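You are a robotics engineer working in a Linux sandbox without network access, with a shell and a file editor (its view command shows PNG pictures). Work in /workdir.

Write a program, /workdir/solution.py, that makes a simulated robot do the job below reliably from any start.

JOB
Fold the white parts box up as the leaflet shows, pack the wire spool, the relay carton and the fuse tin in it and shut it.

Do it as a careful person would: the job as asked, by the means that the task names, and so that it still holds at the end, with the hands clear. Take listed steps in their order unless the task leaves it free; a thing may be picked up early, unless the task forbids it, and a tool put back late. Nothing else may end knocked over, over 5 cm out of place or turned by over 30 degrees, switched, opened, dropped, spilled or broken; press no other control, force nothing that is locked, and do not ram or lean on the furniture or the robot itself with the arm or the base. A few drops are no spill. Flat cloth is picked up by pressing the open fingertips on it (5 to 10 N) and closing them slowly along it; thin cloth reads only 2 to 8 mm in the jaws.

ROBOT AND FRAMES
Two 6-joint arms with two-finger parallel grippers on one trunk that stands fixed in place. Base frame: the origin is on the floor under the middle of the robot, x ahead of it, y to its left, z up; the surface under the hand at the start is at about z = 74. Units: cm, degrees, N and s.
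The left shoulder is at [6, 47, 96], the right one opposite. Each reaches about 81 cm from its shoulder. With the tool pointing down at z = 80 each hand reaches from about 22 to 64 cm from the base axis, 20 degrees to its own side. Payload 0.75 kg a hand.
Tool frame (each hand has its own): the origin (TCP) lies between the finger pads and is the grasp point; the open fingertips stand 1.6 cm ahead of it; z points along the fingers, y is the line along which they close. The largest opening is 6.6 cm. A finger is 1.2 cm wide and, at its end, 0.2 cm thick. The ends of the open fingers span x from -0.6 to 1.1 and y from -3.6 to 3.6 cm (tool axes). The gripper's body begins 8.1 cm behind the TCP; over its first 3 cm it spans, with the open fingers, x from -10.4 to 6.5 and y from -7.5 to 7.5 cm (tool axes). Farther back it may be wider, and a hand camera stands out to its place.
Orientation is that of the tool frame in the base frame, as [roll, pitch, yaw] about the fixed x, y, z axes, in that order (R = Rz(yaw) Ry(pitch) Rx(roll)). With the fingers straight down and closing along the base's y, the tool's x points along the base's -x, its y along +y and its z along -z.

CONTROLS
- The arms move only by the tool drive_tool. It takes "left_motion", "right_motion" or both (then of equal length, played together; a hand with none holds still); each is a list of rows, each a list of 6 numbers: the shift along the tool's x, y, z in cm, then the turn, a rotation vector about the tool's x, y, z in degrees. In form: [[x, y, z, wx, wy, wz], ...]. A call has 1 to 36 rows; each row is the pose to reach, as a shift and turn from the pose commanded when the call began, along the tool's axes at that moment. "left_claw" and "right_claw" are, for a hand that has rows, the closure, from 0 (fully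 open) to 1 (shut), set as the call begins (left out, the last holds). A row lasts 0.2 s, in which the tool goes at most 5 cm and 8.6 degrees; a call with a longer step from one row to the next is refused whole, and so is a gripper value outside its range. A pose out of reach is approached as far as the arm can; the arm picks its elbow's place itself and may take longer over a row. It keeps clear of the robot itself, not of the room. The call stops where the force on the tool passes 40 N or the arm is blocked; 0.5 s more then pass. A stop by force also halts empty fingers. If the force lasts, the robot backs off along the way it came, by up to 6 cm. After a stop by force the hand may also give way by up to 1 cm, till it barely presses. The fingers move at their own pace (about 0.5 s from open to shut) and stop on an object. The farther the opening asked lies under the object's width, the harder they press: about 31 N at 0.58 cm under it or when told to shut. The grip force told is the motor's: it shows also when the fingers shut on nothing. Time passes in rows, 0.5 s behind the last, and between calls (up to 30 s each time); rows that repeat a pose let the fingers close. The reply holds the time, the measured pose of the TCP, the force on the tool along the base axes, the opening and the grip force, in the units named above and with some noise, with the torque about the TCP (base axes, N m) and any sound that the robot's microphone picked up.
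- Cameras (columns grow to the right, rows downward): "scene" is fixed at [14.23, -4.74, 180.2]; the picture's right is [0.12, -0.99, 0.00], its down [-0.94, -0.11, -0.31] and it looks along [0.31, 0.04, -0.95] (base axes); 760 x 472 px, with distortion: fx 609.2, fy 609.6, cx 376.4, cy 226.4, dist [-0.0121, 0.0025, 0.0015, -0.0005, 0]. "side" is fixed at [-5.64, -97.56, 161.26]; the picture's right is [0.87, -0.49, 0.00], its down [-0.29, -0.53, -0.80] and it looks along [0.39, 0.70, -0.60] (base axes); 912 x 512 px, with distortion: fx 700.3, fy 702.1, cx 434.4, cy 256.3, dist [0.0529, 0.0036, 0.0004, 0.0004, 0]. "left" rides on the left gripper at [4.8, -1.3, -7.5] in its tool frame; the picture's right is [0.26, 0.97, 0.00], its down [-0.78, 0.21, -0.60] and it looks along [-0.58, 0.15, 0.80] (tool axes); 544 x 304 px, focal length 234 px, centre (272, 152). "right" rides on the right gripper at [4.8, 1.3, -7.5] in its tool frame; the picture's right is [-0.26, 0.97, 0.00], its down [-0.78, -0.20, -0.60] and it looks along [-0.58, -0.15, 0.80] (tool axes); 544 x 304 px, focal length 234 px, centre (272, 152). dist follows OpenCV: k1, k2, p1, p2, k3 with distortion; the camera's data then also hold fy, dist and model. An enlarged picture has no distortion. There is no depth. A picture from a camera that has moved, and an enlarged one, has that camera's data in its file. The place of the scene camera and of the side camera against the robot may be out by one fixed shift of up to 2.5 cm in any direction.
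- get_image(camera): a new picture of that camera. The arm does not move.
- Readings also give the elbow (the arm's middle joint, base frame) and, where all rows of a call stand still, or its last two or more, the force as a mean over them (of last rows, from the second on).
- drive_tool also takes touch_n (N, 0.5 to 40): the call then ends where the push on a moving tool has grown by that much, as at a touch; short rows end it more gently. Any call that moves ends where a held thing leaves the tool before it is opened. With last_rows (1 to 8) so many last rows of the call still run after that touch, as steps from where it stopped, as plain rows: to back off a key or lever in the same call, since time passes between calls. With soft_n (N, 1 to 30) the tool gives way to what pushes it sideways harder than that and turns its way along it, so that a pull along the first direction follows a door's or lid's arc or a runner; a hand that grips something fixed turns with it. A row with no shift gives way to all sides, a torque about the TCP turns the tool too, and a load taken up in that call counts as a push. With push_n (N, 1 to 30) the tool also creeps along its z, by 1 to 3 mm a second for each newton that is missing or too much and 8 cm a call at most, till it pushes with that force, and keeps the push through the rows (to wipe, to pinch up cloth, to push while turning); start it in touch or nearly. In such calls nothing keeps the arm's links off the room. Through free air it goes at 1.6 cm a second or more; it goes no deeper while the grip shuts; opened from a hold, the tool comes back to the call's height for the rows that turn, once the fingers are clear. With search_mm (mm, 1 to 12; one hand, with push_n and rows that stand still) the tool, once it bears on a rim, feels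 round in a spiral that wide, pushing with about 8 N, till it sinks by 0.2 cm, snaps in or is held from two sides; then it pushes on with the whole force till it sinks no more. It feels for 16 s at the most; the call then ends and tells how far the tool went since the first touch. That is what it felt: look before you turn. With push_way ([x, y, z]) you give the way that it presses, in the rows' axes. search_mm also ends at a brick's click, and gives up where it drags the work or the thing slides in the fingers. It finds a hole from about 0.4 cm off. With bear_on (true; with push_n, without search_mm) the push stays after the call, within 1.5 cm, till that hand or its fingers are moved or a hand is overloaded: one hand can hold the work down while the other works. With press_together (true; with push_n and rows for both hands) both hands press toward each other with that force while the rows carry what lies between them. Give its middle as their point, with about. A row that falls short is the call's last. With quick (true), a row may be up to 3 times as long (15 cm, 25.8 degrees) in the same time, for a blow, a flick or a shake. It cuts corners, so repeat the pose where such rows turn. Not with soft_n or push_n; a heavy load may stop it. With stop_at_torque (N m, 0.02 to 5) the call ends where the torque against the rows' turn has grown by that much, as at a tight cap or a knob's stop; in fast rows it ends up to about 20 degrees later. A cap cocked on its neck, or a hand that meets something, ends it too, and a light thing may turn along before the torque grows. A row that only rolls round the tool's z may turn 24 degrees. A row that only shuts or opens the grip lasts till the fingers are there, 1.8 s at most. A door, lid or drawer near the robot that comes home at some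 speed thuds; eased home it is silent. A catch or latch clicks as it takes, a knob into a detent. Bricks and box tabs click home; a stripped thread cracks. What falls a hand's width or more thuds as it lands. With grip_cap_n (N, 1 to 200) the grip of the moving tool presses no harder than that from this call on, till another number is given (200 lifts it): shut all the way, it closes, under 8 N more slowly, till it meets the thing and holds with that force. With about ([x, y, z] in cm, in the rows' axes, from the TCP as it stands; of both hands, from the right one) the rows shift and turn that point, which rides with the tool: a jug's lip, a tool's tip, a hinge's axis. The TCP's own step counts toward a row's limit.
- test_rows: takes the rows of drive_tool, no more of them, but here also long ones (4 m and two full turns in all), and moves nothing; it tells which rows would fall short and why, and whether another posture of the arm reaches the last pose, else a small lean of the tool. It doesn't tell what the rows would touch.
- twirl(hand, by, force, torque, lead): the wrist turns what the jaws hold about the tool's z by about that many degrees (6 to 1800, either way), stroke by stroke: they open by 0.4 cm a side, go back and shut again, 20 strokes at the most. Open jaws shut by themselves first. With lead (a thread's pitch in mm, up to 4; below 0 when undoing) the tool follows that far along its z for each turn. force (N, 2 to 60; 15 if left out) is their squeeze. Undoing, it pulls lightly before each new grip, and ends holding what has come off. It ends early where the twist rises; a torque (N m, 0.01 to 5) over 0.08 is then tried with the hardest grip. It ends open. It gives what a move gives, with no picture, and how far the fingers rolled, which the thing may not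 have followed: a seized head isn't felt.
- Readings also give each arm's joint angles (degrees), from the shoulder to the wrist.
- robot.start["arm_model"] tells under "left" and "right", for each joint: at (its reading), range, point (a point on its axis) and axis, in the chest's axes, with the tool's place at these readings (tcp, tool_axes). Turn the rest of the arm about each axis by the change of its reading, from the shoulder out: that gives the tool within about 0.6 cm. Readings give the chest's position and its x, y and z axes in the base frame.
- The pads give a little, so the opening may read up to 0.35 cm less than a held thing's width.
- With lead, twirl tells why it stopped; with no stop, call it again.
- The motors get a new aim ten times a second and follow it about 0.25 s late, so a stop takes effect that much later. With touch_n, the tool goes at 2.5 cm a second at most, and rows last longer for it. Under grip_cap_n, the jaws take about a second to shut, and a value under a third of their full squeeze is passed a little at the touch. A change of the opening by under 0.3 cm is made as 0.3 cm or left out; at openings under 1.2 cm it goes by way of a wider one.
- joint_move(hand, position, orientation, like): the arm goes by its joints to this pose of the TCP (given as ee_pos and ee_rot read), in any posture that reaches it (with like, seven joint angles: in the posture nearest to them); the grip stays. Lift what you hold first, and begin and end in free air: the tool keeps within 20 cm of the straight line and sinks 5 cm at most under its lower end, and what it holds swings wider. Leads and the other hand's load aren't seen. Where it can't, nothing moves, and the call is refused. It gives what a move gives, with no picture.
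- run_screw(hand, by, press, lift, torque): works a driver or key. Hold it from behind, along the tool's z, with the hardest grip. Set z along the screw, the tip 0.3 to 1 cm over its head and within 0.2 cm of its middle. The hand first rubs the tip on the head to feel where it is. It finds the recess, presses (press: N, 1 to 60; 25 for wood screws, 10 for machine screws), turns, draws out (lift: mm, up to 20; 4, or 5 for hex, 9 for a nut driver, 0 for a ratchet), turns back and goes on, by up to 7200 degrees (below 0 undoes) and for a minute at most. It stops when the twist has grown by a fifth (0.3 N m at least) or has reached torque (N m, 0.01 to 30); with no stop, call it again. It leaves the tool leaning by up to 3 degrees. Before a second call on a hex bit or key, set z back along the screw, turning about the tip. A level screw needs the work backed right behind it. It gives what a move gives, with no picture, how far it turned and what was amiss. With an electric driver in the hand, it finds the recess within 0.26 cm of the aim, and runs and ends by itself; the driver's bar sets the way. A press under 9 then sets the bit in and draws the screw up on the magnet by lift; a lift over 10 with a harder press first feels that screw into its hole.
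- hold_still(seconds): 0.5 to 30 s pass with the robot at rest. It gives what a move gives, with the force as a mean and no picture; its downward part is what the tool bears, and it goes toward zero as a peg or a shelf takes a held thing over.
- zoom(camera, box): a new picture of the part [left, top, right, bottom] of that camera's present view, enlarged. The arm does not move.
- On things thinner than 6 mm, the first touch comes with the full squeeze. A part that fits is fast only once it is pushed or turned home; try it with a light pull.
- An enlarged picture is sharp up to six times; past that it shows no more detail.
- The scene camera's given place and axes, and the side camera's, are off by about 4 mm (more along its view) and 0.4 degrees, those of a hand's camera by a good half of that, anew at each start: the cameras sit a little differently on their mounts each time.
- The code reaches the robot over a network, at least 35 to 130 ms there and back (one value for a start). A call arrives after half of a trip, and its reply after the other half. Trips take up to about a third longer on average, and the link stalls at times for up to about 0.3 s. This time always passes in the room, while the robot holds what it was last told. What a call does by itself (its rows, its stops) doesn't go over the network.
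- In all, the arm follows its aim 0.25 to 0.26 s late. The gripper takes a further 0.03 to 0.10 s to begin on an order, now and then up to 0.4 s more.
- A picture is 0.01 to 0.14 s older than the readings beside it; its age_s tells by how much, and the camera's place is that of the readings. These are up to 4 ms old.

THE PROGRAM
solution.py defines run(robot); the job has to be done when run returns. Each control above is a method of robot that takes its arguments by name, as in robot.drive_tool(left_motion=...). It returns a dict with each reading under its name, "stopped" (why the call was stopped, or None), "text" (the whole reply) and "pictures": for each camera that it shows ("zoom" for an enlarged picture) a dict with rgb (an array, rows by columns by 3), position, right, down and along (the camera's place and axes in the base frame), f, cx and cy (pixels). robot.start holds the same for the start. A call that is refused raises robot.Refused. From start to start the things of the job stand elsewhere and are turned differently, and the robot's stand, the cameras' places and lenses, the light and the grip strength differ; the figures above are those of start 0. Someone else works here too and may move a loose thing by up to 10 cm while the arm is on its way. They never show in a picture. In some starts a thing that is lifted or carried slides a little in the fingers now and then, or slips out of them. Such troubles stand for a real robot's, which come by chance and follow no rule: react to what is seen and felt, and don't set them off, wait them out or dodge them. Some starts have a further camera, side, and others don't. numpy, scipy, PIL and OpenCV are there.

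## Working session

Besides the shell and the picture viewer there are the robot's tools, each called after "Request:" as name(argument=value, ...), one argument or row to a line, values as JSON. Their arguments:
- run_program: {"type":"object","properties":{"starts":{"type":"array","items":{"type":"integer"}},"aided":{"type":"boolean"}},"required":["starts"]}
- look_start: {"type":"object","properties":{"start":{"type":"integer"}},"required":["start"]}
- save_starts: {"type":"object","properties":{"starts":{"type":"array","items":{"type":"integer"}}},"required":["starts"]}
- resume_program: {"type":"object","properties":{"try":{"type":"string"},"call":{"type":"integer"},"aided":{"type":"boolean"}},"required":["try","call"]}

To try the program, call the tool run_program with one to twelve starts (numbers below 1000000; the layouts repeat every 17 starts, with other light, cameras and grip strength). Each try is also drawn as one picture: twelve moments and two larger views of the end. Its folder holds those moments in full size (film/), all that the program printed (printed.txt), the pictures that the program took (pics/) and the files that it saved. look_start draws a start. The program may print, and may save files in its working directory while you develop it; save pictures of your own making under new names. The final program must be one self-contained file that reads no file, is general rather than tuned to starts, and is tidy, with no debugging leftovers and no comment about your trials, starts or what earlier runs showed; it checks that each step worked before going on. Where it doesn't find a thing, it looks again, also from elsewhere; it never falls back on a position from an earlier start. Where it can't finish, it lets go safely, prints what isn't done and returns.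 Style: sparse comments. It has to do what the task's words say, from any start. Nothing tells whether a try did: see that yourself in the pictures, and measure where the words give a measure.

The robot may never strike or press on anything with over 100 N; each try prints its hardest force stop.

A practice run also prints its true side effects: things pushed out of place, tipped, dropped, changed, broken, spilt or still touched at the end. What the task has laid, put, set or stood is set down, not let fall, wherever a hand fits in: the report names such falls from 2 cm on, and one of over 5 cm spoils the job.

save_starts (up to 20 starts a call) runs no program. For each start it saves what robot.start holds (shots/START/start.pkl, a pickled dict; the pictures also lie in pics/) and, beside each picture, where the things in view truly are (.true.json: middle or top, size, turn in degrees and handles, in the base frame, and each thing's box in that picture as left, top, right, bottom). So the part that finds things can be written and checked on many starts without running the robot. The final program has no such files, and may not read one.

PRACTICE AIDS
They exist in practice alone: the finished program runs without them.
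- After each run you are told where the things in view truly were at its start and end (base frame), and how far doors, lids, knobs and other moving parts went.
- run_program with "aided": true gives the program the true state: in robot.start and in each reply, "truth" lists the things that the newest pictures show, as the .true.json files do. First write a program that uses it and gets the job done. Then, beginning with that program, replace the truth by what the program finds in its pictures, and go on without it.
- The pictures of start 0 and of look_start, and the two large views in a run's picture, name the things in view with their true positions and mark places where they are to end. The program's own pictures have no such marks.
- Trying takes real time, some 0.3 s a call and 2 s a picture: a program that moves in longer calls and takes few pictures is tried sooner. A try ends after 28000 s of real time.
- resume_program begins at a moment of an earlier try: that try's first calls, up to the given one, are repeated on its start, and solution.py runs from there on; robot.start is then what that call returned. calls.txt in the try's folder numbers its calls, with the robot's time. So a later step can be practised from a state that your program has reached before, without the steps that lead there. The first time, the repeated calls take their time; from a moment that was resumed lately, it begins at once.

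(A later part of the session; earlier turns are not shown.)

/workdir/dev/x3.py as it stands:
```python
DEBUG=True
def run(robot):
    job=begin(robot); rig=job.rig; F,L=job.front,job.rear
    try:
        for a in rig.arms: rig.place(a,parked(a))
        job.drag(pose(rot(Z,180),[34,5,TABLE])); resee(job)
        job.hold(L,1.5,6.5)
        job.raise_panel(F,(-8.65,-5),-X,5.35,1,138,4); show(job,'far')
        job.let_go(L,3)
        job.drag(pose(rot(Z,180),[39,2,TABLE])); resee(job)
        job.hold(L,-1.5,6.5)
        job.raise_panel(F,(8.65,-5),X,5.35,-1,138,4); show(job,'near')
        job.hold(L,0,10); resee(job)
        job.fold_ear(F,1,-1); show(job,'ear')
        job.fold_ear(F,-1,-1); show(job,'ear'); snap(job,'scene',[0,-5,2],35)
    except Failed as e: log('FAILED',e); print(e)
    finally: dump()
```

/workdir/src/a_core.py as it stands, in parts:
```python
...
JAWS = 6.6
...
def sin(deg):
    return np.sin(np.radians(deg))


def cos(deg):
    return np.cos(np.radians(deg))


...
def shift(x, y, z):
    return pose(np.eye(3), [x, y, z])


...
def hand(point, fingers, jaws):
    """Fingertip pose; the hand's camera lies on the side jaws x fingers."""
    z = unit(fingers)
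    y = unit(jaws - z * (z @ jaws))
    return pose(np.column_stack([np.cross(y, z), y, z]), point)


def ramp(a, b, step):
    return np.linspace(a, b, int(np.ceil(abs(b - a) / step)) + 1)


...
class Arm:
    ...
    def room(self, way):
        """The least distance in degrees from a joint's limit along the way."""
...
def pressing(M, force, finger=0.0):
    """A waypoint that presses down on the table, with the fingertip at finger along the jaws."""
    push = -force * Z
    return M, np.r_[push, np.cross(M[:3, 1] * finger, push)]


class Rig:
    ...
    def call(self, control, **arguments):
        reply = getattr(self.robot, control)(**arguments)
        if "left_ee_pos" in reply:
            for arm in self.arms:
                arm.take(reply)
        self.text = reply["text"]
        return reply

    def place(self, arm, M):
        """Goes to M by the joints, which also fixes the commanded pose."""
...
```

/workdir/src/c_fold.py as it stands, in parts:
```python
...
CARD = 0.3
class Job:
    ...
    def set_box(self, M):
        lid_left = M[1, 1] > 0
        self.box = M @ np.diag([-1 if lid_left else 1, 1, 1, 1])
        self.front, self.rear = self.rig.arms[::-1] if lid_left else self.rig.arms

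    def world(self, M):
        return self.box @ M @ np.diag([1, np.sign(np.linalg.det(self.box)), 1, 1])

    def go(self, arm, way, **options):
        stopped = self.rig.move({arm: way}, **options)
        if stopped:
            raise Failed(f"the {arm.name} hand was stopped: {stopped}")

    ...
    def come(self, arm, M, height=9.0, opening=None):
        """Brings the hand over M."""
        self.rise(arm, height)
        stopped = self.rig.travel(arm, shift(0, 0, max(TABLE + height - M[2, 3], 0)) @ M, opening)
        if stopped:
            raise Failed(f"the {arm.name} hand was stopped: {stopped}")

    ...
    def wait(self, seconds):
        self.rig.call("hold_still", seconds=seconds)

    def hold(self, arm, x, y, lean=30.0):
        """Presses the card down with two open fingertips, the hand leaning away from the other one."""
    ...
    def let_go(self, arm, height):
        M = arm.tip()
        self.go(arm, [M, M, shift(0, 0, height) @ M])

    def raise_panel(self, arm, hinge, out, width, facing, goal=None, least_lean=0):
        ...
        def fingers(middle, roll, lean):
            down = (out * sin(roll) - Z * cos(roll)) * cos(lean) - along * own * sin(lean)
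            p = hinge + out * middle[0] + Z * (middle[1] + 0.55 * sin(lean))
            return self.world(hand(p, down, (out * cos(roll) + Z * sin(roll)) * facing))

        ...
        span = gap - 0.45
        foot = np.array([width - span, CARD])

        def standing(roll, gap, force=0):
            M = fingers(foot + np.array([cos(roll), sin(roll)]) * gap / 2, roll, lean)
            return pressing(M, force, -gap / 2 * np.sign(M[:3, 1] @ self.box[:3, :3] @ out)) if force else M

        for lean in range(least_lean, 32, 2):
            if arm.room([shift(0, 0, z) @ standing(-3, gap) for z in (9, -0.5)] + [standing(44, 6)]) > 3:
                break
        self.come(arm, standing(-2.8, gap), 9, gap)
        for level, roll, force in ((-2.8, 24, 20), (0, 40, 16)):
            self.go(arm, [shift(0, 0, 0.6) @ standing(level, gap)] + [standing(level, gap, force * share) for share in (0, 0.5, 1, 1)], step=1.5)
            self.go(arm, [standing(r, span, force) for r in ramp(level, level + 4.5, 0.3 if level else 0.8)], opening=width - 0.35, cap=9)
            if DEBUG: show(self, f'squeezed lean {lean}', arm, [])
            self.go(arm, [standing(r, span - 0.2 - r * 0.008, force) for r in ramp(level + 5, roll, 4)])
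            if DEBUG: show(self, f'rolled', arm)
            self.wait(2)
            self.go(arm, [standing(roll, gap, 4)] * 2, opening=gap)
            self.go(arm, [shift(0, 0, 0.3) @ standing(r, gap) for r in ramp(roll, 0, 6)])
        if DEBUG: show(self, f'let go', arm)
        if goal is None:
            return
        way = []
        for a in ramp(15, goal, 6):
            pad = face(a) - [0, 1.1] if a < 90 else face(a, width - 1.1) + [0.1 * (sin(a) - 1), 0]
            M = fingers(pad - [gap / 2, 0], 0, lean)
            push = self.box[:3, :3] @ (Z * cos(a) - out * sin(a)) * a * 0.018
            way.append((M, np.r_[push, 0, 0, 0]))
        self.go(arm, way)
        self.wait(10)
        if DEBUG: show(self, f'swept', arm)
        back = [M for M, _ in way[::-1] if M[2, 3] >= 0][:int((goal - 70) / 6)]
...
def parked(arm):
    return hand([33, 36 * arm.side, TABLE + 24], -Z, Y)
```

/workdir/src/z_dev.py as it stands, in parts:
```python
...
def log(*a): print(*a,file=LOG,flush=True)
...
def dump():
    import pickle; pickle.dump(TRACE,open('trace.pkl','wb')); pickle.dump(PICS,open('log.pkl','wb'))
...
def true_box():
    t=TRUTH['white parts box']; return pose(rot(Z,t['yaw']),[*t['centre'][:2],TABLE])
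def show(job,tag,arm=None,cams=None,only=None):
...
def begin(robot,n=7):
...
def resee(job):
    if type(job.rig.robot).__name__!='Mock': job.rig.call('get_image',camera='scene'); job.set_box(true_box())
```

```bash
cd /workdir && cat $(ls -d runs/* | tail -1)/out.txt | cut -c1-200
```

```text
15 squeezed lean 4: 35.0,4.5,178.0 Ls=6 | [-10.9  -5.    0.3] err [ 0.03 -0.02 -0.1 ] r [-1.  0. -1.] F [-3.  4. 13.] op 6.28
17 rolled: 35.0,4.5,178.0  | [-10.1  -5.1   1.3] err [ 0.36 -0.06 -0.18] r [ 0. -1.  0.] F [-2.  3. 13.] op 5.23
22 squeezed lean 4: 35.0,4.5,178.0 Ls=1 | [-10.6  -5.    0.4] err [ 0.34 -0.04 -0.17] r [-1. -0. -1.] F [-3.  3. 10.] op 5.03
24 rolled: 35.0,4.5,178.0 Ls=1 | [-9.8 -5.1  1.9] err [ 0.23 -0.13 -0.23] r [ 1. -1.  1.] F [-4.  3.  7.] op 4.95
28 let go: 35.0,4.5,178.0 Ls=1 | [-11.1  -5.    0.7] err [0.07 0.   0.05] r [ 0.  0. -0.] F [ 4. -3.  1.] op 6.59
31 swept: 35.0,4.5,178.0 Ls=1 | [-1.8 -4.9  3. ] err [ 0.49  0.07 -0.15] r [-0. -1. -0.] F [-3.  3. -2.] op 6.59
33 far: 35.0,4.5,178.0 Ls=1
48 squeezed lean 4: 39.0,1.9,180.0 Ls=1 Rs=4 | [10.9 -5.   0.4] err [-0.01 -0.03 -0.01] r [-0. -0.  0.] F [ 0. -2. 20.] op 5.69
50 rolled: 39.0,1.9,180.0 Ls=1 | [10.3 -5.1  1.3] err [-0.17 -0.08 -0.22] r [-1.  1. -1.] F [ 3. -3. 20.] op 4.91
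55 squeezed lean 4: 39.0,1.9,180.0 Ls=1 | [10.4 -5.1  0.5] err [-0.49 -0.1  -0.06] r [-0.  0.  1.] F [-2. -2. 15.] op 4.99
57 rolled: 39.0,1.9,180.0 Ls=1 | [ 9.8 -5.2  1.9] err [-0.23 -0.17 -0.29] r [-1.  2. -1.] F [ 3. -2. 19.] op 4.8
61 let go: 39.0,1.9,180.0 Ls=1 | [11.3 -4.9  0.7] err [0.11 0.11 0.03] r [ 0. -0.  0.] F [-1.  3. -1.] op 6.59
64 swept: 39.0,1.9,180.0 Ls=1 | [ 1.8 -5.2  3. ] err [-0.5  -0.18 -0.12] r [-0.  0.  0.] F [ 2. -2.  1.] op 6.59
66 near: 39.0,1.9,180.0 Ls=1
75 ear taken: 39.0,1.9,180.0 Ls?=1 | [  8.6 -10.7   3.7] err [-0.01  0.04  0.08] r [-0.  0. -0.] F [ 1. -1.  1.] op 0.0
78 ear bent: 39.0,1.9,180.0 Ls?=1 | [ 6.9 -4.3  3.7] err [-0.2   0.03  0.06] r [-0.  0. -0.] F [ 1. -2.  1.] op 0.0
81 ear: 39.0,1.9,180.0 Ls?=1
86 ear taken: 39.0,1.9,180.0 Ls=1 | [ -8.7 -10.9   3.5] err [-0.09 -0.2  -0.08] r [-0. -0.  0.] F [-4.  4. -2.] op 0.04
89 ear bent: 39.0,1.9,180.0 Ls=1 | [-7.2 -4.3  3.5] err [-0.05 -0.02 -0.1 ] r [-0. -0.  0.] F [ 2. -2.  0.] op 0.04
92 ear: 39.0,1.9,180.0 Ls=1
```

```bash
cd /workdir && python3 - <<'E'
s=open('src/c_fold.py').read()
s=s.replace("((-2.8, 24, 20), (0, 40, 16))","((-2.8, 22, 20), (-2.5, 28, 20), (-1, 32, 18))")
s=s.replace("0.3 if level else 0.8)], opening=width - 0.35, cap=9)","0.35)], opening=width - 0.35, cap=12)")
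s=s.replace("span - 0.2 - r * 0.008","span - r * 0.008").replace("standing(44, 6)","standing(36, 6)")
open('src/c_fold.py','w').write(s)
E
sed -i 's/\[39,2,TABLE\]/[40.5,4,TABLE]/' dev/x3.py; dev/mk x3.py 7
```

```text
calls 104 time 194 {'table': {78: -2.1}}
```

Request:
run_program(
  starts=[7],
  aided=true,
)

```text
start 7: the program ran to its end; ended at 250 s after 107 calls; force stops 0; side effects: parcel back is still touched; picture: runs/030_start7/film.png
truly, at the start (base frame, cm): white parts box middle [46.0, -1.4, 74.1], turned 172.0 degrees; wire spool middle [38.2, 43.4, 74.9], turned 162.0 degrees; white parts box inside top [45.9, -1.6, 74.3], turned 172.0 degrees; relay carton middle [58.8, -34.5, 74.9], turned 71.0 degrees; fuse tin middle [65.6, -20.0, 74.8], turned 46.0 degrees; white parts box right front ear middle [36.2, 10.3, 74.1], turned to -0.0 degrees (shut 90.0, open 0.0); white parts box right lid wing middle [32.9, -20.2, 74.1], turned to 0.0 degrees (shut 90.0, open 0.0); white parts box lid middle [43.1, -21.4, 74.1], turned to 0.0 degrees (shut 90.0, open 0.0); white parts box right side middle [34.8, 0.2, 74.1], turned to -0.0 degrees (shut 90.0, open 0.0); white parts box lid flap middle [41.8, -30.6, 74.1], turned to 0.0 degrees (shut 90.0, open 0.0); white parts box wall top middle [47.9, 11.7, 74.1], turned to -0.0 degrees (shut 90.0, open 0.0); white parts box front wall middle [47.4, 8.8, 74.1], turned to -0.0 degrees (shut 90.0, open 0.0); white parts box right back ear middle [33.3, -10.0, 74.1], turned to 0.0 degrees (shut 90.0, open 0.0); white parts box inner wall middle [48.3, 14.7, 74.1], turned to -0.0 degrees (shut 90.0, open 0.0); white parts box back wall middle [44.5, -11.7, 74.1], turned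 to -0.0 degrees (shut 90.0, open 0.0); white parts box left lid wing middle [53.2, -23.1, 74.1], turned to 0.0 degrees (shut 90.0, open 0.0)
truly, at the end (base frame, cm): white parts box middle [40.1, 3.9, 74.1], turned 180.0 degrees; wire spool middle [38.2, 43.4, 74.9], turned 162.0 degrees; white parts box inside top [40.1, 3.7, 74.3], turned 180.0 degrees; relay carton middle [58.8, -34.5, 74.9], turned 71.0 degrees; fuse tin middle [65.6, -20.0, 74.8], turned 46.0 degrees; white parts box back wall middle [40.1, -6.4, 74.1], turned to -0.0 degrees (shut 90.0, open 0.0); white parts box lid middle [40.1, -16.2, 74.2], turned to 0.1 degrees (shut 90.0, open 0.0); white parts box left back ear middle [51.4, -6.4, 74.2], turned to 0.1 degrees (shut 90.0, open 0.0); white parts box right back ear middle [28.8, -6.3, 74.2], turned to 0.1 degrees (shut 90.0, open 0.0); white parts box front wall middle [40.2, 14.2, 74.2], turned to -0.0 degrees (shut 90.0, open 0.0); white parts box left front ear middle [51.5, 14.1, 74.2], turned to 0.1 degrees (shut 90.0, open 0.0); white parts box wall top middle [40.2, 17.2, 74.2], turned to 0.3 degrees (shut 90.0, open 0.0); white parts box left lid wing middle [50.3, -16.6, 74.2], turned to 0.2 degrees (shut 90.0, open 0.0); white parts box left side middle [51.5, 3.8, 74.2], turned to 0.3 degrees (shut 90.0, open 0.0); white parts box right lid wing middle [29.8, -16.5, 74.2], turned to 0.1 degrees (shut 90.0, open 0.0); white parts box inner wall middle [40.2, 20.1, 74.2], turned to -0.0 degrees (shut 90.0, open 0.0)
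truly, parts that move: white parts box right front ear turns from 90 (shut) to 0 (open) degrees: -0 at the start, -0 to 0.1 on the way, 0 at the end; white parts box right lid wing turns from 90 (shut) to 0 (open) degrees: 0 at the start, 0 to 0.2 on the way, 0.1 at the end; white parts box lid turns from 90 (shut) to 0 (open) degrees: 0 at the start, -0.1 to 0.1 on the way, 0.1 at the end; white parts box right side turns from 90 (shut) to 0 (open) degrees: -0 at the start, -0 to 4.5 on the way, 0.1 at the end; white parts box lid flap turns from 90 (shut) to 0 (open) degrees: 0 at the start, 0 to 0.2 on the way, 0.2 at the end; white parts box wall top turns from 90 (shut) to 0 (open) degrees: -0 at the start, -0 to 0.4 on the way, 0.3 at the end; white parts box front wall turns from 90 (shut) to 0 (open) degrees: -0 at the start, -0 to -0 on the way, -0 at the end; white parts box right back ear turns from 90 (shut) to 0 (open) degrees: 0 at the start, 0 to 0.1 on the way, 0.1 at the end
```

```bash
cd /workdir && cat $(ls -d runs/* | tail -1)/out.txt | cut -c1-200
```

```text
15 squeezed lean 4: 35.1,4.6,178.0 Ls=6 | [-10.9  -5.1   0.3] err [ 0.03 -0.09 -0.1 ] r [-0.  0. -1.] F [-3.  3. 13.] op 6.16
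17 rolled: 35.1,4.6,178.0  | [-10.1  -5.1   1.2] err [ 0.48 -0.1  -0.29] r [-0. -1.  1.] F [-1.  2. 13.] op 4.95
22 squeezed lean 4: 35.1,4.6,178.0 Ls=6 | [-10.9  -4.9   0.3] err [ 0.01  0.08 -0.1 ] r [-0.  1. -1.] F [-4.  4. 12.] op 6.08
24 rolled: 35.1,4.6,178.0  | [-10.   -5.    1.4] err [ 0.43  0.03 -0.32] r [ 0. -1.  1.] F [-4.  5. 11.] op 4.91
29 squeezed lean 4: 35.1,4.6,178.0  | [-10.4  -4.9   0.3] err [ 0.52  0.11 -0.19] r [-1. -0. -1.] F [-0.  2. 13.] op 5.03
31 rolled: 35.1,4.6,178.0  | [-9.9 -4.9  1.6] err [ 0.42  0.1  -0.31] r [ 0. -1.  1.] F [-2.  5.  8.] op 4.91
35 let go: 35.0,4.6,178.0  | [-11.2  -5.1   0.7] err [-0.02 -0.05  0.1 ] r [ 0.  0. -0.] F [ 4. -2.  1.] op 6.59
38 swept: 35.0,4.6,178.0  | [-1.7 -4.8  3.1] err [ 0.6   0.18 -0.04] r [ 0. -1. -0.] F [-1.  1. -1.] op 6.59
40 far: 35.0,4.6,178.0 
55 squeezed lean 4: 40.2,4.0,180.0 Rs=4 | [11.  -5.1  0.4] err [ 0.11 -0.15 -0.04] r [-1. -1.  0.] F [ 2. -2. 20.] op 5.54
57 rolled: 40.2,4.0,180.0  | [10.5 -5.2  1.2] err [-0.09 -0.22 -0.28] r [-1.  1. -1.] F [ 1. -2. 18.] op 4.88
62 squeezed lean 4: 40.2,4.0,180.0 Rs=4 | [10.8 -5.2  0.4] err [-0.08 -0.15 -0.04] r [-0. -0.  0.] F [ 0. -2. 18.] op 5.93
64 rolled: 40.2,4.0,180.0  | [10.2 -5.2  1.4] err [-0.31 -0.23 -0.28] r [-1.  2. -1.] F [ 2. -1. 19.] op 5.07
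69 squeezed lean 4: 40.2,3.9,180.0  | [10.5 -5.1  0.5] err [-0.44 -0.15 -0.08] r [0. 0. 0.] F [-2.  0. 14.] op 5.07
71 rolled: 40.2,3.9,180.0  | [10.  -5.2  1.6] err [-0.32 -0.22 -0.35] r [-1.  2. -1.] F [ 2. -1. 16.] op 4.91
75 let go: 40.2,3.9,180.0  | [11.2 -4.9  0.8] err [0.03 0.09 0.13] r [-0. -0. -0.] F [-2.  2. -3.] op 6.59
78 swept: 40.2,3.9,180.0  | [ 1.7 -5.2  3.2] err [-0.59 -0.21  0.08] r [-0.  0. -0.] F [ 4. -1.  0.] op 6.59
80 near: 40.2,3.9,180.0 
89 ear taken: 40.2,3.9,180.0  | [  8.6 -10.6   3.6] err [-0.07  0.13  0.01] r [-0.  0. -0.] F [ 1. -1.  0.] op 0.0
92 ear bent: 40.2,3.9,180.0  | [ 7.  -4.3  3.7] err [-0.15  0.02  0.05] r [-0. -0.  0.] F [ 0. -0. -0.] op 0.0
95 ear: 40.2,3.9,180.0 
100 ear taken: 40.2,3.9,180.0  | [ -8.6 -10.9   3.6] err [ 0.05 -0.14  0.02] r [0. 0. 0.] F [-3.  2. -1.] op 0.16
103 ear bent: 40.1,3.9,180.0  | [-7.2 -4.3  3.7] err [-0.12  0.02  0.07] r [-0. -0. -0.] F [ 4. -3. -0.] op 0.0
106 ear: 40.1,3.9,180.0 
```

```bash
cd /workdir && cat > dev/x4.py <<'E'
DEBUG=False
def run(robot):
    job=begin(robot); rig=job.rig; F,L=job.front,job.rear
    try:
        for a in rig.arms: rig.place(a,parked(a))
        resee(job); job.hold(L,1.5,6.5)
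        out=-X; width=5.35; arm=F
        def trial(level=-2.8,cap=12,force=20,rate=4,lean=0,slow=.35,top=8,dx=0):
            hinge=np.array([-8.65,-5,0])+out*dx
            def standing(roll,gap,force=0):
                mid=np.array([-0.8,CARD])+np.array([cos(roll),sin(roll)])*gap/2; r=roll
                M=job.world(hand(hinge+out*mid[0]+Z*mid[1],(out*sin(r)-Z*cos(r))*cos(lean)+Y*sin(lean),out*cos(r)+Z*sin(r)))
                return pressing(M,force,-gap/2*np.sign(M[:3,1]@job.box[:3,:3]@out)) if force else M
            job.come(arm,standing(level,JAWS),1.5,JAWS)
            job.go(arm,[shift(0,0,.6)@standing(level,JAWS)]+[standing(level,JAWS,force*s) for s in (0,.5,1,1)],step=1.5)
            job.go(arm,[standing(r,6.15,force) for r in ramp(level,1.5,slow)],opening=5.0,cap=cap); o1=arm.opening; a1=TRUTH['left side']['now']; f1=arm.squeeze
            job.go(arm,[standing(r,6.15,force) for r in ramp(1.5,top,rate)[1:]]); o2=arm.opening; a2=TRUTH['left side']['now']; f2=arm.squeeze
            job.wait(1); t=TRUTH['white parts box']
            log(f'level {level} cap {cap} force {force} rate {rate} lean {lean} slow {slow}: open {o1} {o2} {arm.opening} grip {f1} {f2} angle {a1} {a2}',TRUTH['left side']['now'],t['centre'][:2],t['yaw'])
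            job.go(arm,[standing(r,6.2,force) for r in ramp(top,-1,4)])
            job.go(arm,[standing(-1,6.6,3)]*2,opening=JAWS); job.let_go(arm,1.5); job.set_box(true_box())
        job.come(F,job.world(hand([-11,-5,3],-Z,out)),9,JAWS)
        trial(lean=4); trial(); trial(rate=2); trial(rate=1); trial(rate=.5); trial(level=-4); trial(level=-4,rate=1); trial(cap=16); trial(cap=16,rate=1); trial(cap=20,force=28); trial(lean=4,rate=1); trial(lean=12,rate=1); trial(force=14,rate=1); trial(cap=8,rate=1)
    except Failed as e: log('FAILED',e); print(e)
    finally: dump()
E
dev/mk x4.py
```

```text
(no output)
```

Request:
resume_program(
  try="025_start7",
  call=9,
  aided=true,
)

```text
start 7: the program ran to its end; ended at 221 s after 120 calls; force stops 0; side effects: parcel is still touched; picture: runs/031_start7/film.png
truly, at the start (base frame, cm): white parts box middle [46.0, -1.4, 74.1], turned 172.0 degrees; wire spool middle [38.2, 43.4, 74.9], turned 162.0 degrees; white parts box inside top [45.9, -1.6, 74.3], turned 172.0 degrees; relay carton middle [58.8, -34.5, 74.9], turned 71.0 degrees; fuse tin middle [65.6, -20.0, 74.8], turned 46.0 degrees; white parts box right front ear middle [36.2, 10.3, 74.1], turned to -0.0 degrees (shut 90.0, open 0.0); white parts box right lid wing middle [32.9, -20.2, 74.1], turned to 0.0 degrees (shut 90.0, open 0.0); white parts box lid middle [43.1, -21.4, 74.1], turned to 0.0 degrees (shut 90.0, open 0.0); white parts box right side middle [34.8, 0.2, 74.1], turned to -0.0 degrees (shut 90.0, open 0.0); white parts box lid flap middle [41.8, -30.6, 74.1], turned to 0.0 degrees (shut 90.0, open 0.0); white parts box wall top middle [47.9, 11.7, 74.1], turned to -0.0 degrees (shut 90.0, open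 0.0); white parts box front wall middle [47.4, 8.8, 74.1], turned to -0.0 degrees (shut 90.0, open 0.0); white parts box right back ear middle [33.3, -10.0, 74.1], turned to 0.0 degrees (shut 90.0, open 0.0); white parts box inner wall middle [48.3, 14.7, 74.1], turned to -0.0 degrees (shut 90.0, open 0.0); white parts box back wall middle [44.5, -11.7, 74.1], turned to -0.0 degrees (shut 90.0, open 0.0); white parts box left lid wing middle [53.2, -23.1, 74.1], turned to 0.0 degrees (shut 90.0, open 0.0)
truly, at the end (base frame, cm): white parts box middle [34.3, 4.8, 74.1], turned -178.0 degrees; wire spool middle [38.2, 43.4, 74.9], turned 162.0 degrees; white parts box inside top [34.3, 4.6, 74.3], turned -178.0 degrees; relay carton middle [58.8, -34.5, 74.9], turned 71.0 degrees; fuse tin middle [65.6, -20.0, 74.8], turned 46.0 degrees; white parts box back wall middle [34.6, -5.5, 74.2], turned to 0.3 degrees (shut 90.0, open 0.0); white parts box left front ear middle [45.3, 15.3, 74.2], turned to 0.0 degrees (shut 90.0, open 0.0); white parts box left side middle [45.6, 5.1, 74.2], turned to 1.4 degrees (shut 90.0, open 0.0); white parts box right back ear middle [23.3, -5.8, 74.2], turned to 0.1 degrees (shut 90.0, open 0.0); white parts box right side middle [23.0, 4.5, 74.2], turned to 0.2 degrees (shut 90.0, open 0.0); white parts box front wall middle [34.0, 15.1, 74.2], turned to 0.3 degrees (shut 90.0, open 0.0); white parts box lid middle [34.9, -15.3, 74.2], turned to -0.3 degrees (shut 90.0, open 0.0); white parts box left back ear middle [45.9, -5.2, 74.2], turned to 0.0 degrees (shut 90.0, open 0.0); white parts box wall top middle [34.0, 18.1, 74.2], turned to 0.1 degrees (shut 90.0, open 0.0); white parts box right lid wing middle [24.7, -15.9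, 74.2], turned to 0.1 degrees (shut 90.0, open 0.0); white parts box inner wall middle [33.9, 21.0, 74.2], turned to 0.0 degrees (shut 90.0, open 0.0)
truly, parts that move: white parts box right front ear turns from 90 (shut) to 0 (open) degrees: -0 at the start, -0 to 0.1 on the way, 0.1 at the end; white parts box right lid wing turns from 90 (shut) to 0 (open) degrees: 0 at the start, 0 to 0.2 on the way, 0.1 at the end; white parts box lid turns from 90 (shut) to 0 (open) degrees: 0 at the start, -0.3 to 0 on the way, -0.3 at the end; white parts box right side turns from 90 (shut) to 0 (open) degrees: -0 at the start, -0 to 0.2 on the way, 0.2 at the end; white parts box lid flap turns from 90 (shut) to 0 (open) degrees: 0 at the start, 0 to 0.2 on the way, 0.2 at the end; white parts box wall top turns from 90 (shut) to 0 (open) degrees: -0 at the start, -0 to 0.3 on the way, 0.1 at the end; white parts box front wall turns from 90 (shut) to 0 (open) degrees: -0 at the start, -0 to 0.6 on the way, 0.3 at the end; white parts box right back ear turns from 90 (shut) to 0 (open) degrees: 0 at the start, 0 to 0.1 on the way, 0.1 at the end
```

```bash
cd /workdir && cat $(ls -d runs/* | tail -1)/out.txt | cut -c1-200
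```

```text
level -2.8 cap 12 force 20 rate 4 lean 4 slow 0.35: open 6.2 6.16 6.16 grip 9.8 10.0 angle 5.4 12.8 13.0 [35.0, 4.5] 178.0
level -2.8 cap 12 force 20 rate 4 lean 0 slow 0.35: open 6.04 6.01 6.01 grip 9.7 9.0 angle 6.1 13.2 13.4 [35.0, 4.5] 178.0
level -2.8 cap 12 force 20 rate 2 lean 0 slow 0.35: open 6.24 6.2 6.01 grip 10.4 10.5 angle 7.0 14.3 14.2 [34.9, 4.6] 179.0
level -2.8 cap 12 force 20 rate 1 lean 0 slow 0.35: open 6.32 6.28 6.24 grip 10.0 9.4 angle 6.2 13.5 13.8 [34.9, 4.6] 179.0
level -2.8 cap 12 force 20 rate 0.5 lean 0 slow 0.35: open 6.2 6.12 6.12 grip 9.9 9.6 angle 6.3 13.6 13.8 [34.9, 4.5] 179.0
level -4 cap 12 force 20 rate 4 lean 0 slow 0.35: open 5.69 5.66 5.66 grip 9.3 10.2 angle 6.7 13.3 13.3 [34.9, 4.5] 179.0
level -4 cap 12 force 20 rate 1 lean 0 slow 0.35: open 5.69 5.66 5.66 grip 9.5 10.2 angle 6.1 13.1 13.2 [34.8, 4.5] 179.0
level -2.8 cap 16 force 20 rate 4 lean 0 slow 0.35: open 5.19 5.15 5.15 grip 7.3 6.7 angle 6.2 11.9 12.0 [34.7, 4.6] 180.0
level -2.8 cap 16 force 20 rate 1 lean 0 slow 0.35: open 5.23 5.23 5.23 grip 8.6 8.4 angle 6.6 12.8 12.8 [34.6, 4.7] -180.0
level -2.8 cap 20 force 28 rate 4 lean 0 slow 0.35: open 5.46 5.3 5.3 grip 16.0 11.0 angle 6.6 12.6 12.7 [34.5, 4.7] -179.0
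level -2.8 cap 12 force 20 rate 1 lean 4 slow 0.35: open 6.32 6.24 6.24 grip 9.2 9.6 angle 6.1 13.7 13.9 [34.5, 4.7] -179.0
level -2.8 cap 12 force 20 rate 1 lean 12 slow 0.35: open 6.08 6.04 6.04 grip 10.0 9.8 angle 6.0 13.3 13.3 [34.5, 4.7] -179.0
level -2.8 cap 12 force 14 rate 1 lean 0 slow 0.35: open 5.15 5.15 5.15 grip 5.5 4.7 angle 5.9 11.5 11.7 [34.3, 4.8] -179.0
level -2.8 cap 8 force 20 rate 1 lean 0 slow 0.35: open 6.28 6.2 6.2 grip 5.6 9.2 angle 5.5 11.9 11.9 [34.3, 4.8] -178.0
```

```bash
cd /workdir && python3 - <<'E'
s=open('dev/x4.py').read()
a=s.index("            job.go(arm,[standing(r,6.15,force) for r in ramp(1.5,top"); b=s.index("            job.go(arm,[standing(r,6.2,force) for r in ramp(top,-1,4)])")
s=s[:a]+'''            for r in np.arange(4,top,3):
                job.go(arm,[standing(r+d,6.15,force) for d in (-2,-1,0)]); show(job,f'roll {r} grip {arm.squeeze} {TRUTH["left side"]["now"]}',arm,['left'] if r>9 else [])
'''+s[b:]
a=s.index("        trial(lean=4); trial()"); b=s.index("    except Failed")
s=s[:a]+"        trial(lean=4,top=35)\n"+s[b:]
open('dev/x4.py','w').write(s)
E
dev/mk x4.py
```

```text
(no output)
```

Request:
resume_program(
  try="025_start7",
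  call=9,
  aided=true,
)

```text
start 7: the program ran to its end; ended at 60 s after 34 calls; force stops 0; side effects: parcel is still touched; picture: runs/032_start7/film.png
truly, at the start (base frame, cm): white parts box middle [46.0, -1.4, 74.1], turned 172.0 degrees; wire spool middle [38.2, 43.4, 74.9], turned 162.0 degrees; white parts box inside top [45.9, -1.6, 74.3], turned 172.0 degrees; relay carton middle [58.8, -34.5, 74.9], turned 71.0 degrees; fuse tin middle [65.6, -20.0, 74.8], turned 46.0 degrees; white parts box right front ear middle [36.2, 10.3, 74.1], turned to -0.0 degrees (shut 90.0, open 0.0); white parts box right lid wing middle [32.9, -20.2, 74.1], turned to 0.0 degrees (shut 90.0, open 0.0); white parts box lid middle [43.1, -21.4, 74.1], turned to 0.0 degrees (shut 90.0, open 0.0); white parts box right side middle [34.8, 0.2, 74.1], turned to -0.0 degrees (shut 90.0, open 0.0); white parts box lid flap middle [41.8, -30.6, 74.1], turned to 0.0 degrees (shut 90.0, open 0.0); white parts box wall top middle [47.9, 11.7, 74.1], turned to -0.0 degrees (shut 90.0, open 0.0); white parts box front wall middle [47.4, 8.8, 74.1], turned to -0.0 degrees (shut 90.0, open 0.0); white parts box right back ear middle [33.3, -10.0, 74.1], turned to 0.0 degrees (shut 90.0, open 0.0); white parts box inner wall middle [48.3, 14.7, 74.1], turned to -0.0 degrees (shut 90.0, open 0.0); white parts box back wall middle [44.5, -11.7, 74.1], turned to -0.0 degrees (shut 90.0, open 0.0); white parts box left lid wing middle [53.2, -23.1, 74.1], turned to 0.0 degrees (shut 90.0, open 0.0)
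truly, at the end (base frame, cm): white parts box middle [35.3, 4.5, 74.1], turned 177.0 degrees; wire spool middle [38.2, 43.4, 74.9], turned 162.0 degrees; white parts box inside top [35.3, 4.3, 74.3], turned 177.0 degrees; relay carton middle [58.8, -34.5, 74.9], turned 71.0 degrees; fuse tin middle [65.6, -20.0, 74.8], turned 46.0 degrees; white parts box back wall middle [34.8, -5.8, 74.1], turned to 0.1 degrees (shut 90.0, open 0.0); white parts box left front ear middle [47.0, 14.2, 74.2], turned to 0.5 degrees (shut 90.0, open 0.0); white parts box left side middle [46.6, 4.0, 74.2], turned to 0.1 degrees (shut 90.0, open 0.0); white parts box right back ear middle [23.5, -5.2, 74.2], turned to 0.1 degrees (shut 90.0, open 0.0); white parts box right side middle [24.0, 5.0, 74.2], turned to 0.3 degrees (shut 90.0, open 0.0); white parts box front wall middle [35.7, 14.8, 74.2], turned to 0.3 degrees (shut 90.0, open 0.0); white parts box lid middle [34.4, -15.6, 74.2], turned to -0.1 degrees (shut 90.0, open 0.0); white parts box left back ear middle [46.1, -6.2, 74.2], turned to 0.3 degrees (shut 90.0, open 0.0); white parts box wall top middle [35.9, 17.8, 74.2], turned to 0.3 degrees (shut 90.0, open 0.0); white parts box right lid wing middle [24.1, -15.5, 74.2], turned to 0.2 degrees (shut 90.0, open 0.0); white parts box inner wall middle [36.0, 20.8, 74.2], turned to 0.0 degrees (shut 90.0, open 0.0)
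truly, parts that move: white parts box right front ear turns from 90 (shut) to 0 (open) degrees: -0 at the start, -0 to 0.1 on the way, 0.1 at the end; white parts box right lid wing turns from 90 (shut) to 0 (open) degrees: 0 at the start, 0 to 0.2 on the way, 0.2 at the end; white parts box lid turns from 90 (shut) to 0 (open) degrees: 0 at the start, -0.1 to 0 on the way, -0.1 at the end; white parts box right side turns from 90 (shut) to 0 (open) degrees: -0 at the start, -0 to 0.3 on the way, 0.3 at the end; white parts box lid flap turns from 90 (shut) to 0 (open) degrees: 0 at the start, 0 to 0.2 on the way, 0.2 at the end; white parts box wall top turns from 90 (shut) to 0 (open) degrees: -0 at the start, -0 to 0.3 on the way, 0.3 at the end; white parts box front wall turns from 90 (shut) to 0 (open) degrees: -0 at the start, -0 to 0.3 on the way, 0.3 at the end; white parts box right back ear turns from 90 (shut) to 0 (open) degrees: 0 at the start, 0 to 0.1 on the way, 0.1 at the end
```

```bash
cd /workdir && cat $(ls -d runs/* | tail -1)/out.txt | cut -c1-200;  python3 dev/mont.py 32 3 540 0.6 left
```

```text
12 roll 4 grip 10.2 8.5: 35.0,4.6,178.0 Ls=8 | [-10.8  -5.    0.5] err [ 0.07  0.05 -0.02] r [-0.  1. -1.] F [-2.  2. 11.] op 6.24
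13 roll 7 grip 10.1 11.8: 35.0,4.6,178.0 Ls=12 | [-10.8  -5.    0.6] err [ 0.09  0.05 -0.05] r [-0.  0. -1.] F [-4.  4. 12.] op 6.24
15 roll 10 grip 9.7 15.1: 35.0,4.6,178.0 Ls=15 | [-10.8  -4.9   0.8] err [ 0.09  0.06 -0.06] r [-0. -0. -1.] F [-5.  5. 11.] op 6.2
17 roll 13 grip 0.0 0.3: 35.0,4.6,178.0  | [-10.3  -5.    0.8] err [ 0.51  0.03 -0.19] r [-1. -0. -0.] F [ 0.  1. 14.] op 5.19
19 roll 16 grip 0.0 0.3: 35.0,4.6,178.0  | [-10.3  -5.    0.9] err [ 0.51  0.02 -0.21] r [-0. -1. -0.] F [-1.  2. 13.] op 5.15
21 roll 19 grip 0.0 0.3: 35.0,4.6,178.0  | [-10.2  -5.    1.1] err [ 0.53 -0.01 -0.25] r [-0. -1. -0.] F [-1.  3. 13.] op 5.15
23 roll 22 grip 0.0 0.3: 35.0,4.6,178.0  | [-10.2  -5.    1.2] err [ 0.51  0.01 -0.26] r [-0. -1. -0.] F [-3.  4. 11.] op 5.15
25 roll 25 grip 0.0 0.3: 35.0,4.6,178.0  | [-10.2  -5.    1.3] err [ 0.48 -0.   -0.29] r [ 0. -1.  0.] F [-1.  4. 11.] op 5.11
27 roll 28 grip 0.1 0.3: 35.0,4.6,178.0  | [-10.1  -5.    1.5] err [ 0.5   0.03 -0.27] r [ 0. -1.  0.] F [-1.  2. 12.] op 5.11
29 roll 31 grip 0.0 0.3: 35.0,4.6,178.0  | [-10.   -5.    1.6] err [ 0.48 -0.02 -0.29] r [ 0. -1.  1.] F [-2.  3. 12.] op 5.11
31 roll 34 grip 0.1 0.3: 35.0,4.6,178.0  | [-9.9 -5.   1.7] err [ 0.47 -0.01 -0.31] r [ 1. -1.  1.] F [-2.  2. 12.] op 5.11
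```

```bash
cd /workdir && python3 - <<'E'
s=open('dev/x4.py').read()
s=s.replace("def standing(roll,gap,force=0):","def standing(roll,gap,force=0,push=0):")
s=s.replace("                return pressing(M,force,-gap/2*np.sign(M[:3,1]@job.box[:3,:3]@out)) if force else M",
"""                if not force: return M
                M,load=pressing(M,force,-gap/2*np.sign(M[:3,1]@job.box[:3,:3]@out)); return M,load-np.r_[job.box[:3,:3]@out*push,0,0,0]""")
s=s.replace("[standing(r,6.15,force) for r in ramp(level,1.5,slow)]","[standing(r,6.15,force,np.clip((r-level)*2,0,7)) for r in ramp(level,1.5,slow)]")
s=s.replace("standing(r+d,6.15,force)","standing(r+d,6.15,force,7)").replace("['left'] if r>9 else []","[]").replace("trial(lean=4,top=35)","trial(lean=4,top=48,cap=14)")
open('dev/x4.py','w').write(s)
E
dev/mk x4.py
```

```text
(no output)
```

Request:
resume_program(
  try="025_start7",
  call=9,
  aided=true,
)

```text
start 7: the program ran to its end; ended at 64 s after 29 calls; force stops 0; side effects: parcel is still touched; picture: runs/033_start7/film.png
truly, at the start (base frame, cm): white parts box middle [46.0, -1.4, 74.1], turned 172.0 degrees; wire spool middle [38.2, 43.4, 74.9], turned 162.0 degrees; white parts box inside top [45.9, -1.6, 74.3], turned 172.0 degrees; relay carton middle [58.8, -34.5, 74.9], turned 71.0 degrees; fuse tin middle [65.6, -20.0, 74.8], turned 46.0 degrees; white parts box right front ear middle [36.2, 10.3, 74.1], turned to -0.0 degrees (shut 90.0, open 0.0); white parts box right lid wing middle [32.9, -20.2, 74.1], turned to 0.0 degrees (shut 90.0, open 0.0); white parts box lid middle [43.1, -21.4, 74.1], turned to 0.0 degrees (shut 90.0, open 0.0); white parts box right side middle [34.8, 0.2, 74.1], turned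 to -0.0 degrees (shut 90.0, open 0.0); white parts box lid flap middle [41.8, -30.6, 74.1], turned to 0.0 degrees (shut 90.0, open 0.0); white parts box wall top middle [47.9, 11.7, 74.1], turned to -0.0 degrees (shut 90.0, open 0.0); white parts box front wall middle [47.4, 8.8, 74.1], turned to -0.0 degrees (shut 90.0, open 0.0); white parts box right back ear middle [33.3, -10.0, 74.1], turned to 0.0 degrees (shut 90.0, open 0.0); white parts box inner wall middle [48.3, 14.7, 74.1], turned to -0.0 degrees (shut 90.0, open 0.0); white parts box back wall middle [44.5, -11.7, 74.1], turned to -0.0 degrees (shut 90.0, open 0.0); white parts box left lid wing middle [53.2, -23.1, 74.1], turned to 0.0 degrees (shut 90.0, open 0.0)
truly, at the end (base frame, cm): white parts box middle [34.4, 4.7, 74.1], turned -180.0 degrees; wire spool middle [38.2, 43.4, 74.9], turned 162.0 degrees; white parts box inside top [34.4, 4.5, 74.3], turned -180.0 degrees; relay carton middle [58.8, -34.5, 74.9], turned 71.0 degrees; fuse tin middle [65.6, -20.0, 74.8], turned 46.0 degrees; white parts box back wall middle [34.5, -5.6, 74.2], turned to 0.2 degrees (shut 90.0, open 0.0); white parts box left side middle [45.7, 4.8, 74.6], turned to 10.5 degrees (shut 90.0, open 0.0); white parts box left front ear middle [45.6, 15.1, 74.6], turned to 0.2 degrees (shut 90.0, open 0.0); white parts box right back ear middle [23.2, -5.6, 74.2], turned to 0.1 degrees (shut 90.0, open 0.0); white parts box right side middle [23.1, 4.6, 74.2], turned to 0.2 degrees (shut 90.0, open 0.0); white parts box lid middle [34.6, -15.4, 74.2], turned to -0.2 degrees (shut 90.0, open 0.0); white parts box left back ear middle [45.8, -5.4, 74.6], turned to 0.2 degrees (shut 90.0, open 0.0); white parts box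 front wall middle [34.4, 15.0, 74.2], turned to 0.3 degrees (shut 90.0, open 0.0); white parts box wall top middle [34.3, 18.0, 74.2], turned to 0.2 degrees (shut 90.0, open 0.0); white parts box right lid wing middle [24.4, -15.8, 74.2], turned to 0.2 degrees (shut 90.0, open 0.0); white parts box inner wall middle [34.3, 21.0, 74.2], turned to 0.0 degrees (shut 90.0, open 0.0)
truly, parts that move: white parts box right front ear turns from 90 (shut) to 0 (open) degrees: -0 at the start, -0 to 0.1 on the way, 0.1 at the end; white parts box right lid wing turns from 90 (shut) to 0 (open) degrees: 0 at the start, 0 to 0.2 on the way, 0.2 at the end; white parts box lid turns from 90 (shut) to 0 (open) degrees: 0 at the start, -0.2 to 0 on the way, -0.2 at the end; white parts box right side turns from 90 (shut) to 0 (open) degrees: -0 at the start, -0 to 0.2 on the way, 0.2 at the end; white parts box lid flap turns from 90 (shut) to 0 (open) degrees: 0 at the start, 0 to 0.2 on the way, 0.2 at the end; white parts box wall top turns from 90 (shut) to 0 (open) degrees: -0 at the start, -0 to 0.3 on the way, 0.2 at the end; white parts box front wall turns from 90 (shut) to 0 (open) degrees: -0 at the start, -0 to 0.3 on the way, 0.3 at the end; white parts box right back ear turns from 90 (shut) to 0 (open) degrees: 0 at the start, 0 to 0.1 on the way, 0.1 at the end
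```

```bash
cd /workdir && cat $(ls -d runs/* | tail -1)/out.txt | cut -c1-200
```

```text
12 roll 4 grip 13.1 6.8: 34.7,4.7,179.0 Ls=7 | [-10.8  -5.3   0.4] err [ 0.1  -0.26 -0.13] r [ 0. -1.  0.] F [-12.   4.  11.] op 5.54
13 roll 7 grip 11.2 9.7: 34.7,4.7,180.0 Ls=10 | [-10.8  -5.3   0.6] err [ 0.15 -0.3  -0.12] r [-0. -1.  0.] F [-12.   4.  10.] op 5.54
14 roll 10 grip 11.3 12.5: 34.7,4.7,180.0 Ls=12 | [-10.7  -5.3   0.7] err [ 0.22 -0.34 -0.17] r [-0. -1.  1.] F [-12.   4.  10.] op 5.54
15 roll 13 grip 9.5 15.9: 34.6,4.7,180.0 Ls=16 | [-10.6  -5.4   0.8] err [ 0.22 -0.36 -0.16] r [ 0. -1.  1.] F [-11.   2.  12.] op 5.38
16 roll 16 grip 8.9 18.4: 34.6,4.7,180.0 Ls=18 | [-10.6  -5.4   1. ] err [ 0.24 -0.37 -0.2 ] r [ 0. -2.  1.] F [-11.   4.  12.] op 5.38
17 roll 19 grip 8.8 21.7: 34.6,4.7,180.0 Ls=22 | [-10.5  -5.4   1.1] err [ 0.24 -0.38 -0.2 ] r [ 0. -1.  1.] F [-11.   4.  12.] op 5.38
18 roll 22 grip 7.9 24.5: 34.6,4.7,-180.0 Ls=24 | [-10.4  -5.4   1.3] err [ 0.26 -0.4  -0.2 ] r [ 0. -2.  1.] F [-11.   3.  13.] op 5.34
19 roll 25 grip 7.7 27.7: 34.6,4.7,-180.0 Ls=28 | [-10.3  -5.4   1.4] err [ 0.29 -0.37 -0.23] r [ 0. -2.  1.] F [-9.  3. 12.] op 5.34
20 roll 28 grip 6.3 30.6: 34.6,4.7,-180.0 Ls=31 | [-10.2  -5.4   1.5] err [ 0.32 -0.38 -0.25] r [ 0. -2.  2.] F [-10.   2.  13.] op 5.3
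21 roll 31 grip 5.5 33.6: 34.5,4.7,-180.0 Ls=34 | [-10.2  -5.4   1.6] err [ 0.27 -0.37 -0.24] r [ 0. -2.  2.] F [-10.   1.  12.] op 5.26
22 roll 34 grip 4.5 36.3: 34.5,4.7,-180.0 Ls=36 | [-10.1  -5.4   1.8] err [ 0.25 -0.36 -0.27] r [ 1. -2.  2.] F [-8.  2. 11.] op 5.23
23 roll 37 grip 3.4 39.2: 34.5,4.7,-180.0 Ls=39 | [-10.   -5.4   1.9] err [ 0.27 -0.35 -0.28] r [ 1. -2.  2.] F [-10.   1.  12.] op 5.23
24 roll 40 grip 5.8 40.3: 34.4,4.7,-180.0 Ls=40 | [-10.   -5.4   1.9] err [ 0.23 -0.42 -0.34] r [ 1. -2.  2.] F [-11.   2.  12.] op 4.99
25 roll 43 grip 6.2 42.8: 34.4,4.7,-180.0 Ls=43 | [-9.9 -5.4  2. ] err [ 0.17 -0.41 -0.4 ] r [ 1. -2.  2.] F [-4. -3. 22.] op 4.99
26 roll 46 grip 5.6 45.9: 34.4,4.7,-180.0 Ls=46 | [-9.8 -5.4  2.1] err [ 0.2  -0.37 -0.4 ] r [ 1. -2.  2.] F [-6. -1. 22.] op 4.99
```

```bash
cd /workdir && python3 - <<'E'
s=open('src/c_fold.py').read()
a=s.index("        def standing(roll, gap, force=0):")
b=s.index("        if DEBUG: show(self, f'let go', arm)")
new='''        outward = self.box[:3, :3] @ out

        def standing(roll, gap, force=0, push=0):
            M = fingers(foot + np.array([cos(roll), sin(roll)]) * gap / 2, roll, lean)
            load = pressing(M, force, -gap / 2 * np.sign(M[:3, 1] @ outward))[1]
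            return (M, load - np.r_[push * outward, 0, 0, 0]) if force else M

        for lean in range(least_lean, 32, 2):
            if arm.room([shift(0, 0, z) @ standing(-3, gap) for z in (9, -0.5)] + [standing(44, 6)]) > 3:
                break
        self.come(arm, standing(-2.8, gap), 9, gap)
        self.go(arm, [shift(0, 0, 0.6) @ standing(-2.8, gap)] + [standing(-2.8, gap, f) for f in (0, 10, 20, 20)], step=1.5)
        self.go(arm, [standing(r, span, 20, min(2 * r + 5.6, 6)) for r in ramp(-2.8, 1.5, 0.35)], opening=width - 0.35, cap=12)
        if DEBUG: show(self, f'squeezed lean {lean}', arm, [])
        self.go(arm, [standing(r, span - r * 0.012, 20, 6) for r in ramp(2, 44, 2)])
        if DEBUG: show(self, f'rolled', arm, [])
        self.wait(4)
        self.go(arm, [standing(44, gap, 4)] * 2, opening=gap)
        self.go(arm, [shift(0, 0, 0.3) @ standing(r, gap) for r in ramp(44, 0, 6)])
        if DEBUG: resee(self)
'''
s=s[:a]+new+s[b:]
s=s.replace("ramp(15, goal, 6)","ramp(12, goal, 6)")
open('src/c_fold.py','w').write(s)
s=open('src/z_dev.py').read()
s=s.replace("job.rig.call('get_image',camera='scene'); job.set_box(true_box())","job.set_box(true_box())")
open('src/z_dev.py','w').write(s)
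E
dev/mk x3.py 7
```

```text
calls 74 time 158 {'hands': {14: -0.4}, 'table': {48: -2.1}}
```

Request:
run_program(
  starts=[7],
  aided=true,
)

```text
start 7: the program ran to its end; ended at 208 s after 74 calls; force stops 0; side effects: parcel back is still touched; picture: runs/034_start7/film.png
truly, at the start (base frame, cm): white parts box middle [46.0, -1.4, 74.1], turned 172.0 degrees; wire spool middle [38.2, 43.4, 74.9], turned 162.0 degrees; white parts box inside top [45.9, -1.6, 74.3], turned 172.0 degrees; relay carton middle [58.8, -34.5, 74.9], turned 71.0 degrees; fuse tin middle [65.6, -20.0, 74.8], turned 46.0 degrees; white parts box right front ear middle [36.2, 10.3, 74.1], turned to -0.0 degrees (shut 90.0, open 0.0); white parts box right lid wing middle [32.9, -20.2, 74.1], turned to 0.0 degrees (shut 90.0, open 0.0); white parts box lid middle [43.1, -21.4, 74.1], turned to 0.0 degrees (shut 90.0, open 0.0); white parts box right side middle [34.8, 0.2, 74.1], turned to -0.0 degrees (shut 90.0, open 0.0); white parts box lid flap middle [41.8, -30.6, 74.1], turned to 0.0 degrees (shut 90.0, open 0.0); white parts box wall top middle [47.9, 11.7, 74.1], turned to -0.0 degrees (shut 90.0, open 0.0); white parts box front wall middle [47.4, 8.8, 74.1], turned to -0.0 degrees (shut 90.0, open 0.0); white parts box right back ear middle [33.3, -10.0, 74.1], turned to 0.0 degrees (shut 90.0, open 0.0); white parts box inner wall middle [48.3, 14.7, 74.1], turned to -0.0 degrees (shut 90.0, open 0.0); white parts box back wall middle [44.5, -11.7, 74.1], turned to -0.0 degrees (shut 90.0, open 0.0); white parts box left lid wing middle [53.2, -23.1, 74.1], turned to 0.0 degrees (shut 90.0, open 0.0)
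truly, at the end (base frame, cm): white parts box middle [40.4, 3.8, 74.1], turned 179.0 degrees; wire spool middle [38.2, 43.4, 74.9], turned 162.0 degrees; white parts box inside top [40.4, 3.6, 74.3], turned 179.0 degrees; relay carton middle [58.8, -34.5, 74.9], turned 71.0 degrees; fuse tin middle [65.6, -20.0, 74.8], turned 46.0 degrees; white parts box back wall middle [40.2, -6.5, 74.1], turned to 0.0 degrees (shut 90.0, open 0.0); white parts box lid middle [40.0, -16.3, 74.2], turned to 0.1 degrees (shut 90.0, open 0.0); white parts box right back ear middle [31.0, -6.3, 76.7], turned to -0.7 degrees (shut 90.0, open 0.0); white parts box left back ear middle [51.5, -6.6, 74.6], turned to 0.0 degrees (shut 90.0, open 0.0); white parts box front wall middle [40.5, 14.1, 74.2], turned to 0.0 degrees (shut 90.0, open 0.0); white parts box left front ear middle [51.8, 13.9, 74.6], turned to 0.0 degrees (shut 90.0, open 0.0); white parts box wall top middle [40.6, 17.1, 74.2], turned to 0.3 degrees (shut 90.0, open 0.0); white parts box right front ear middle [34.2, 11.1, 77.3], turned to 91.2 degrees (shut 90.0, open 0.0); white parts box left side middle [51.6, 3.6, 74.6], turned to 8.8 degrees (shut 90.0, open 0.0); white parts box left lid wing middle [50.3, -16.8, 74.2], turned to 0.2 degrees (shut 90.0, open 0.0); white parts box right lid wing middle [29.8, -16.5, 74.2], turned to 0.2 degrees (shut 90.0, open 0.0)
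truly, parts that move: white parts box right front ear turns from 90 (shut) to 0 (open) degrees: -0 at the start, -0.8 to 153 on the way, 91.2 at the end; white parts box right lid wing turns from 90 (shut) to 0 (open) degrees: 0 at the start, 0 to 0.2 on the way, 0.2 at the end; white parts box lid turns from 90 (shut) to 0 (open) degrees: 0 at the start, -0.1 to 0.1 on the way, 0.1 at the end; white parts box right side turns from 90 (shut) to 0 (open) degrees: -0 at the start, -0 to 134.6 on the way, 79.8 at the end; white parts box lid flap turns from 90 (shut) to 0 (open) degrees: 0 at the start, 0 to 0.2 on the way, 0.2 at the end; white parts box wall top turns from 90 (shut) to 0 (open) degrees: -0 at the start, -0 to 0.3 on the way, 0.3 at the end; white parts box front wall turns from 90 (shut) to 0 (open) degrees: -0 at the start, -0 to -0 on the way, 0 at the end; white parts box right back ear turns from 90 (shut) to 0 (open) degrees: 0 at the start, -0.8 to 0.2 on the way, -0.7 at the end
```

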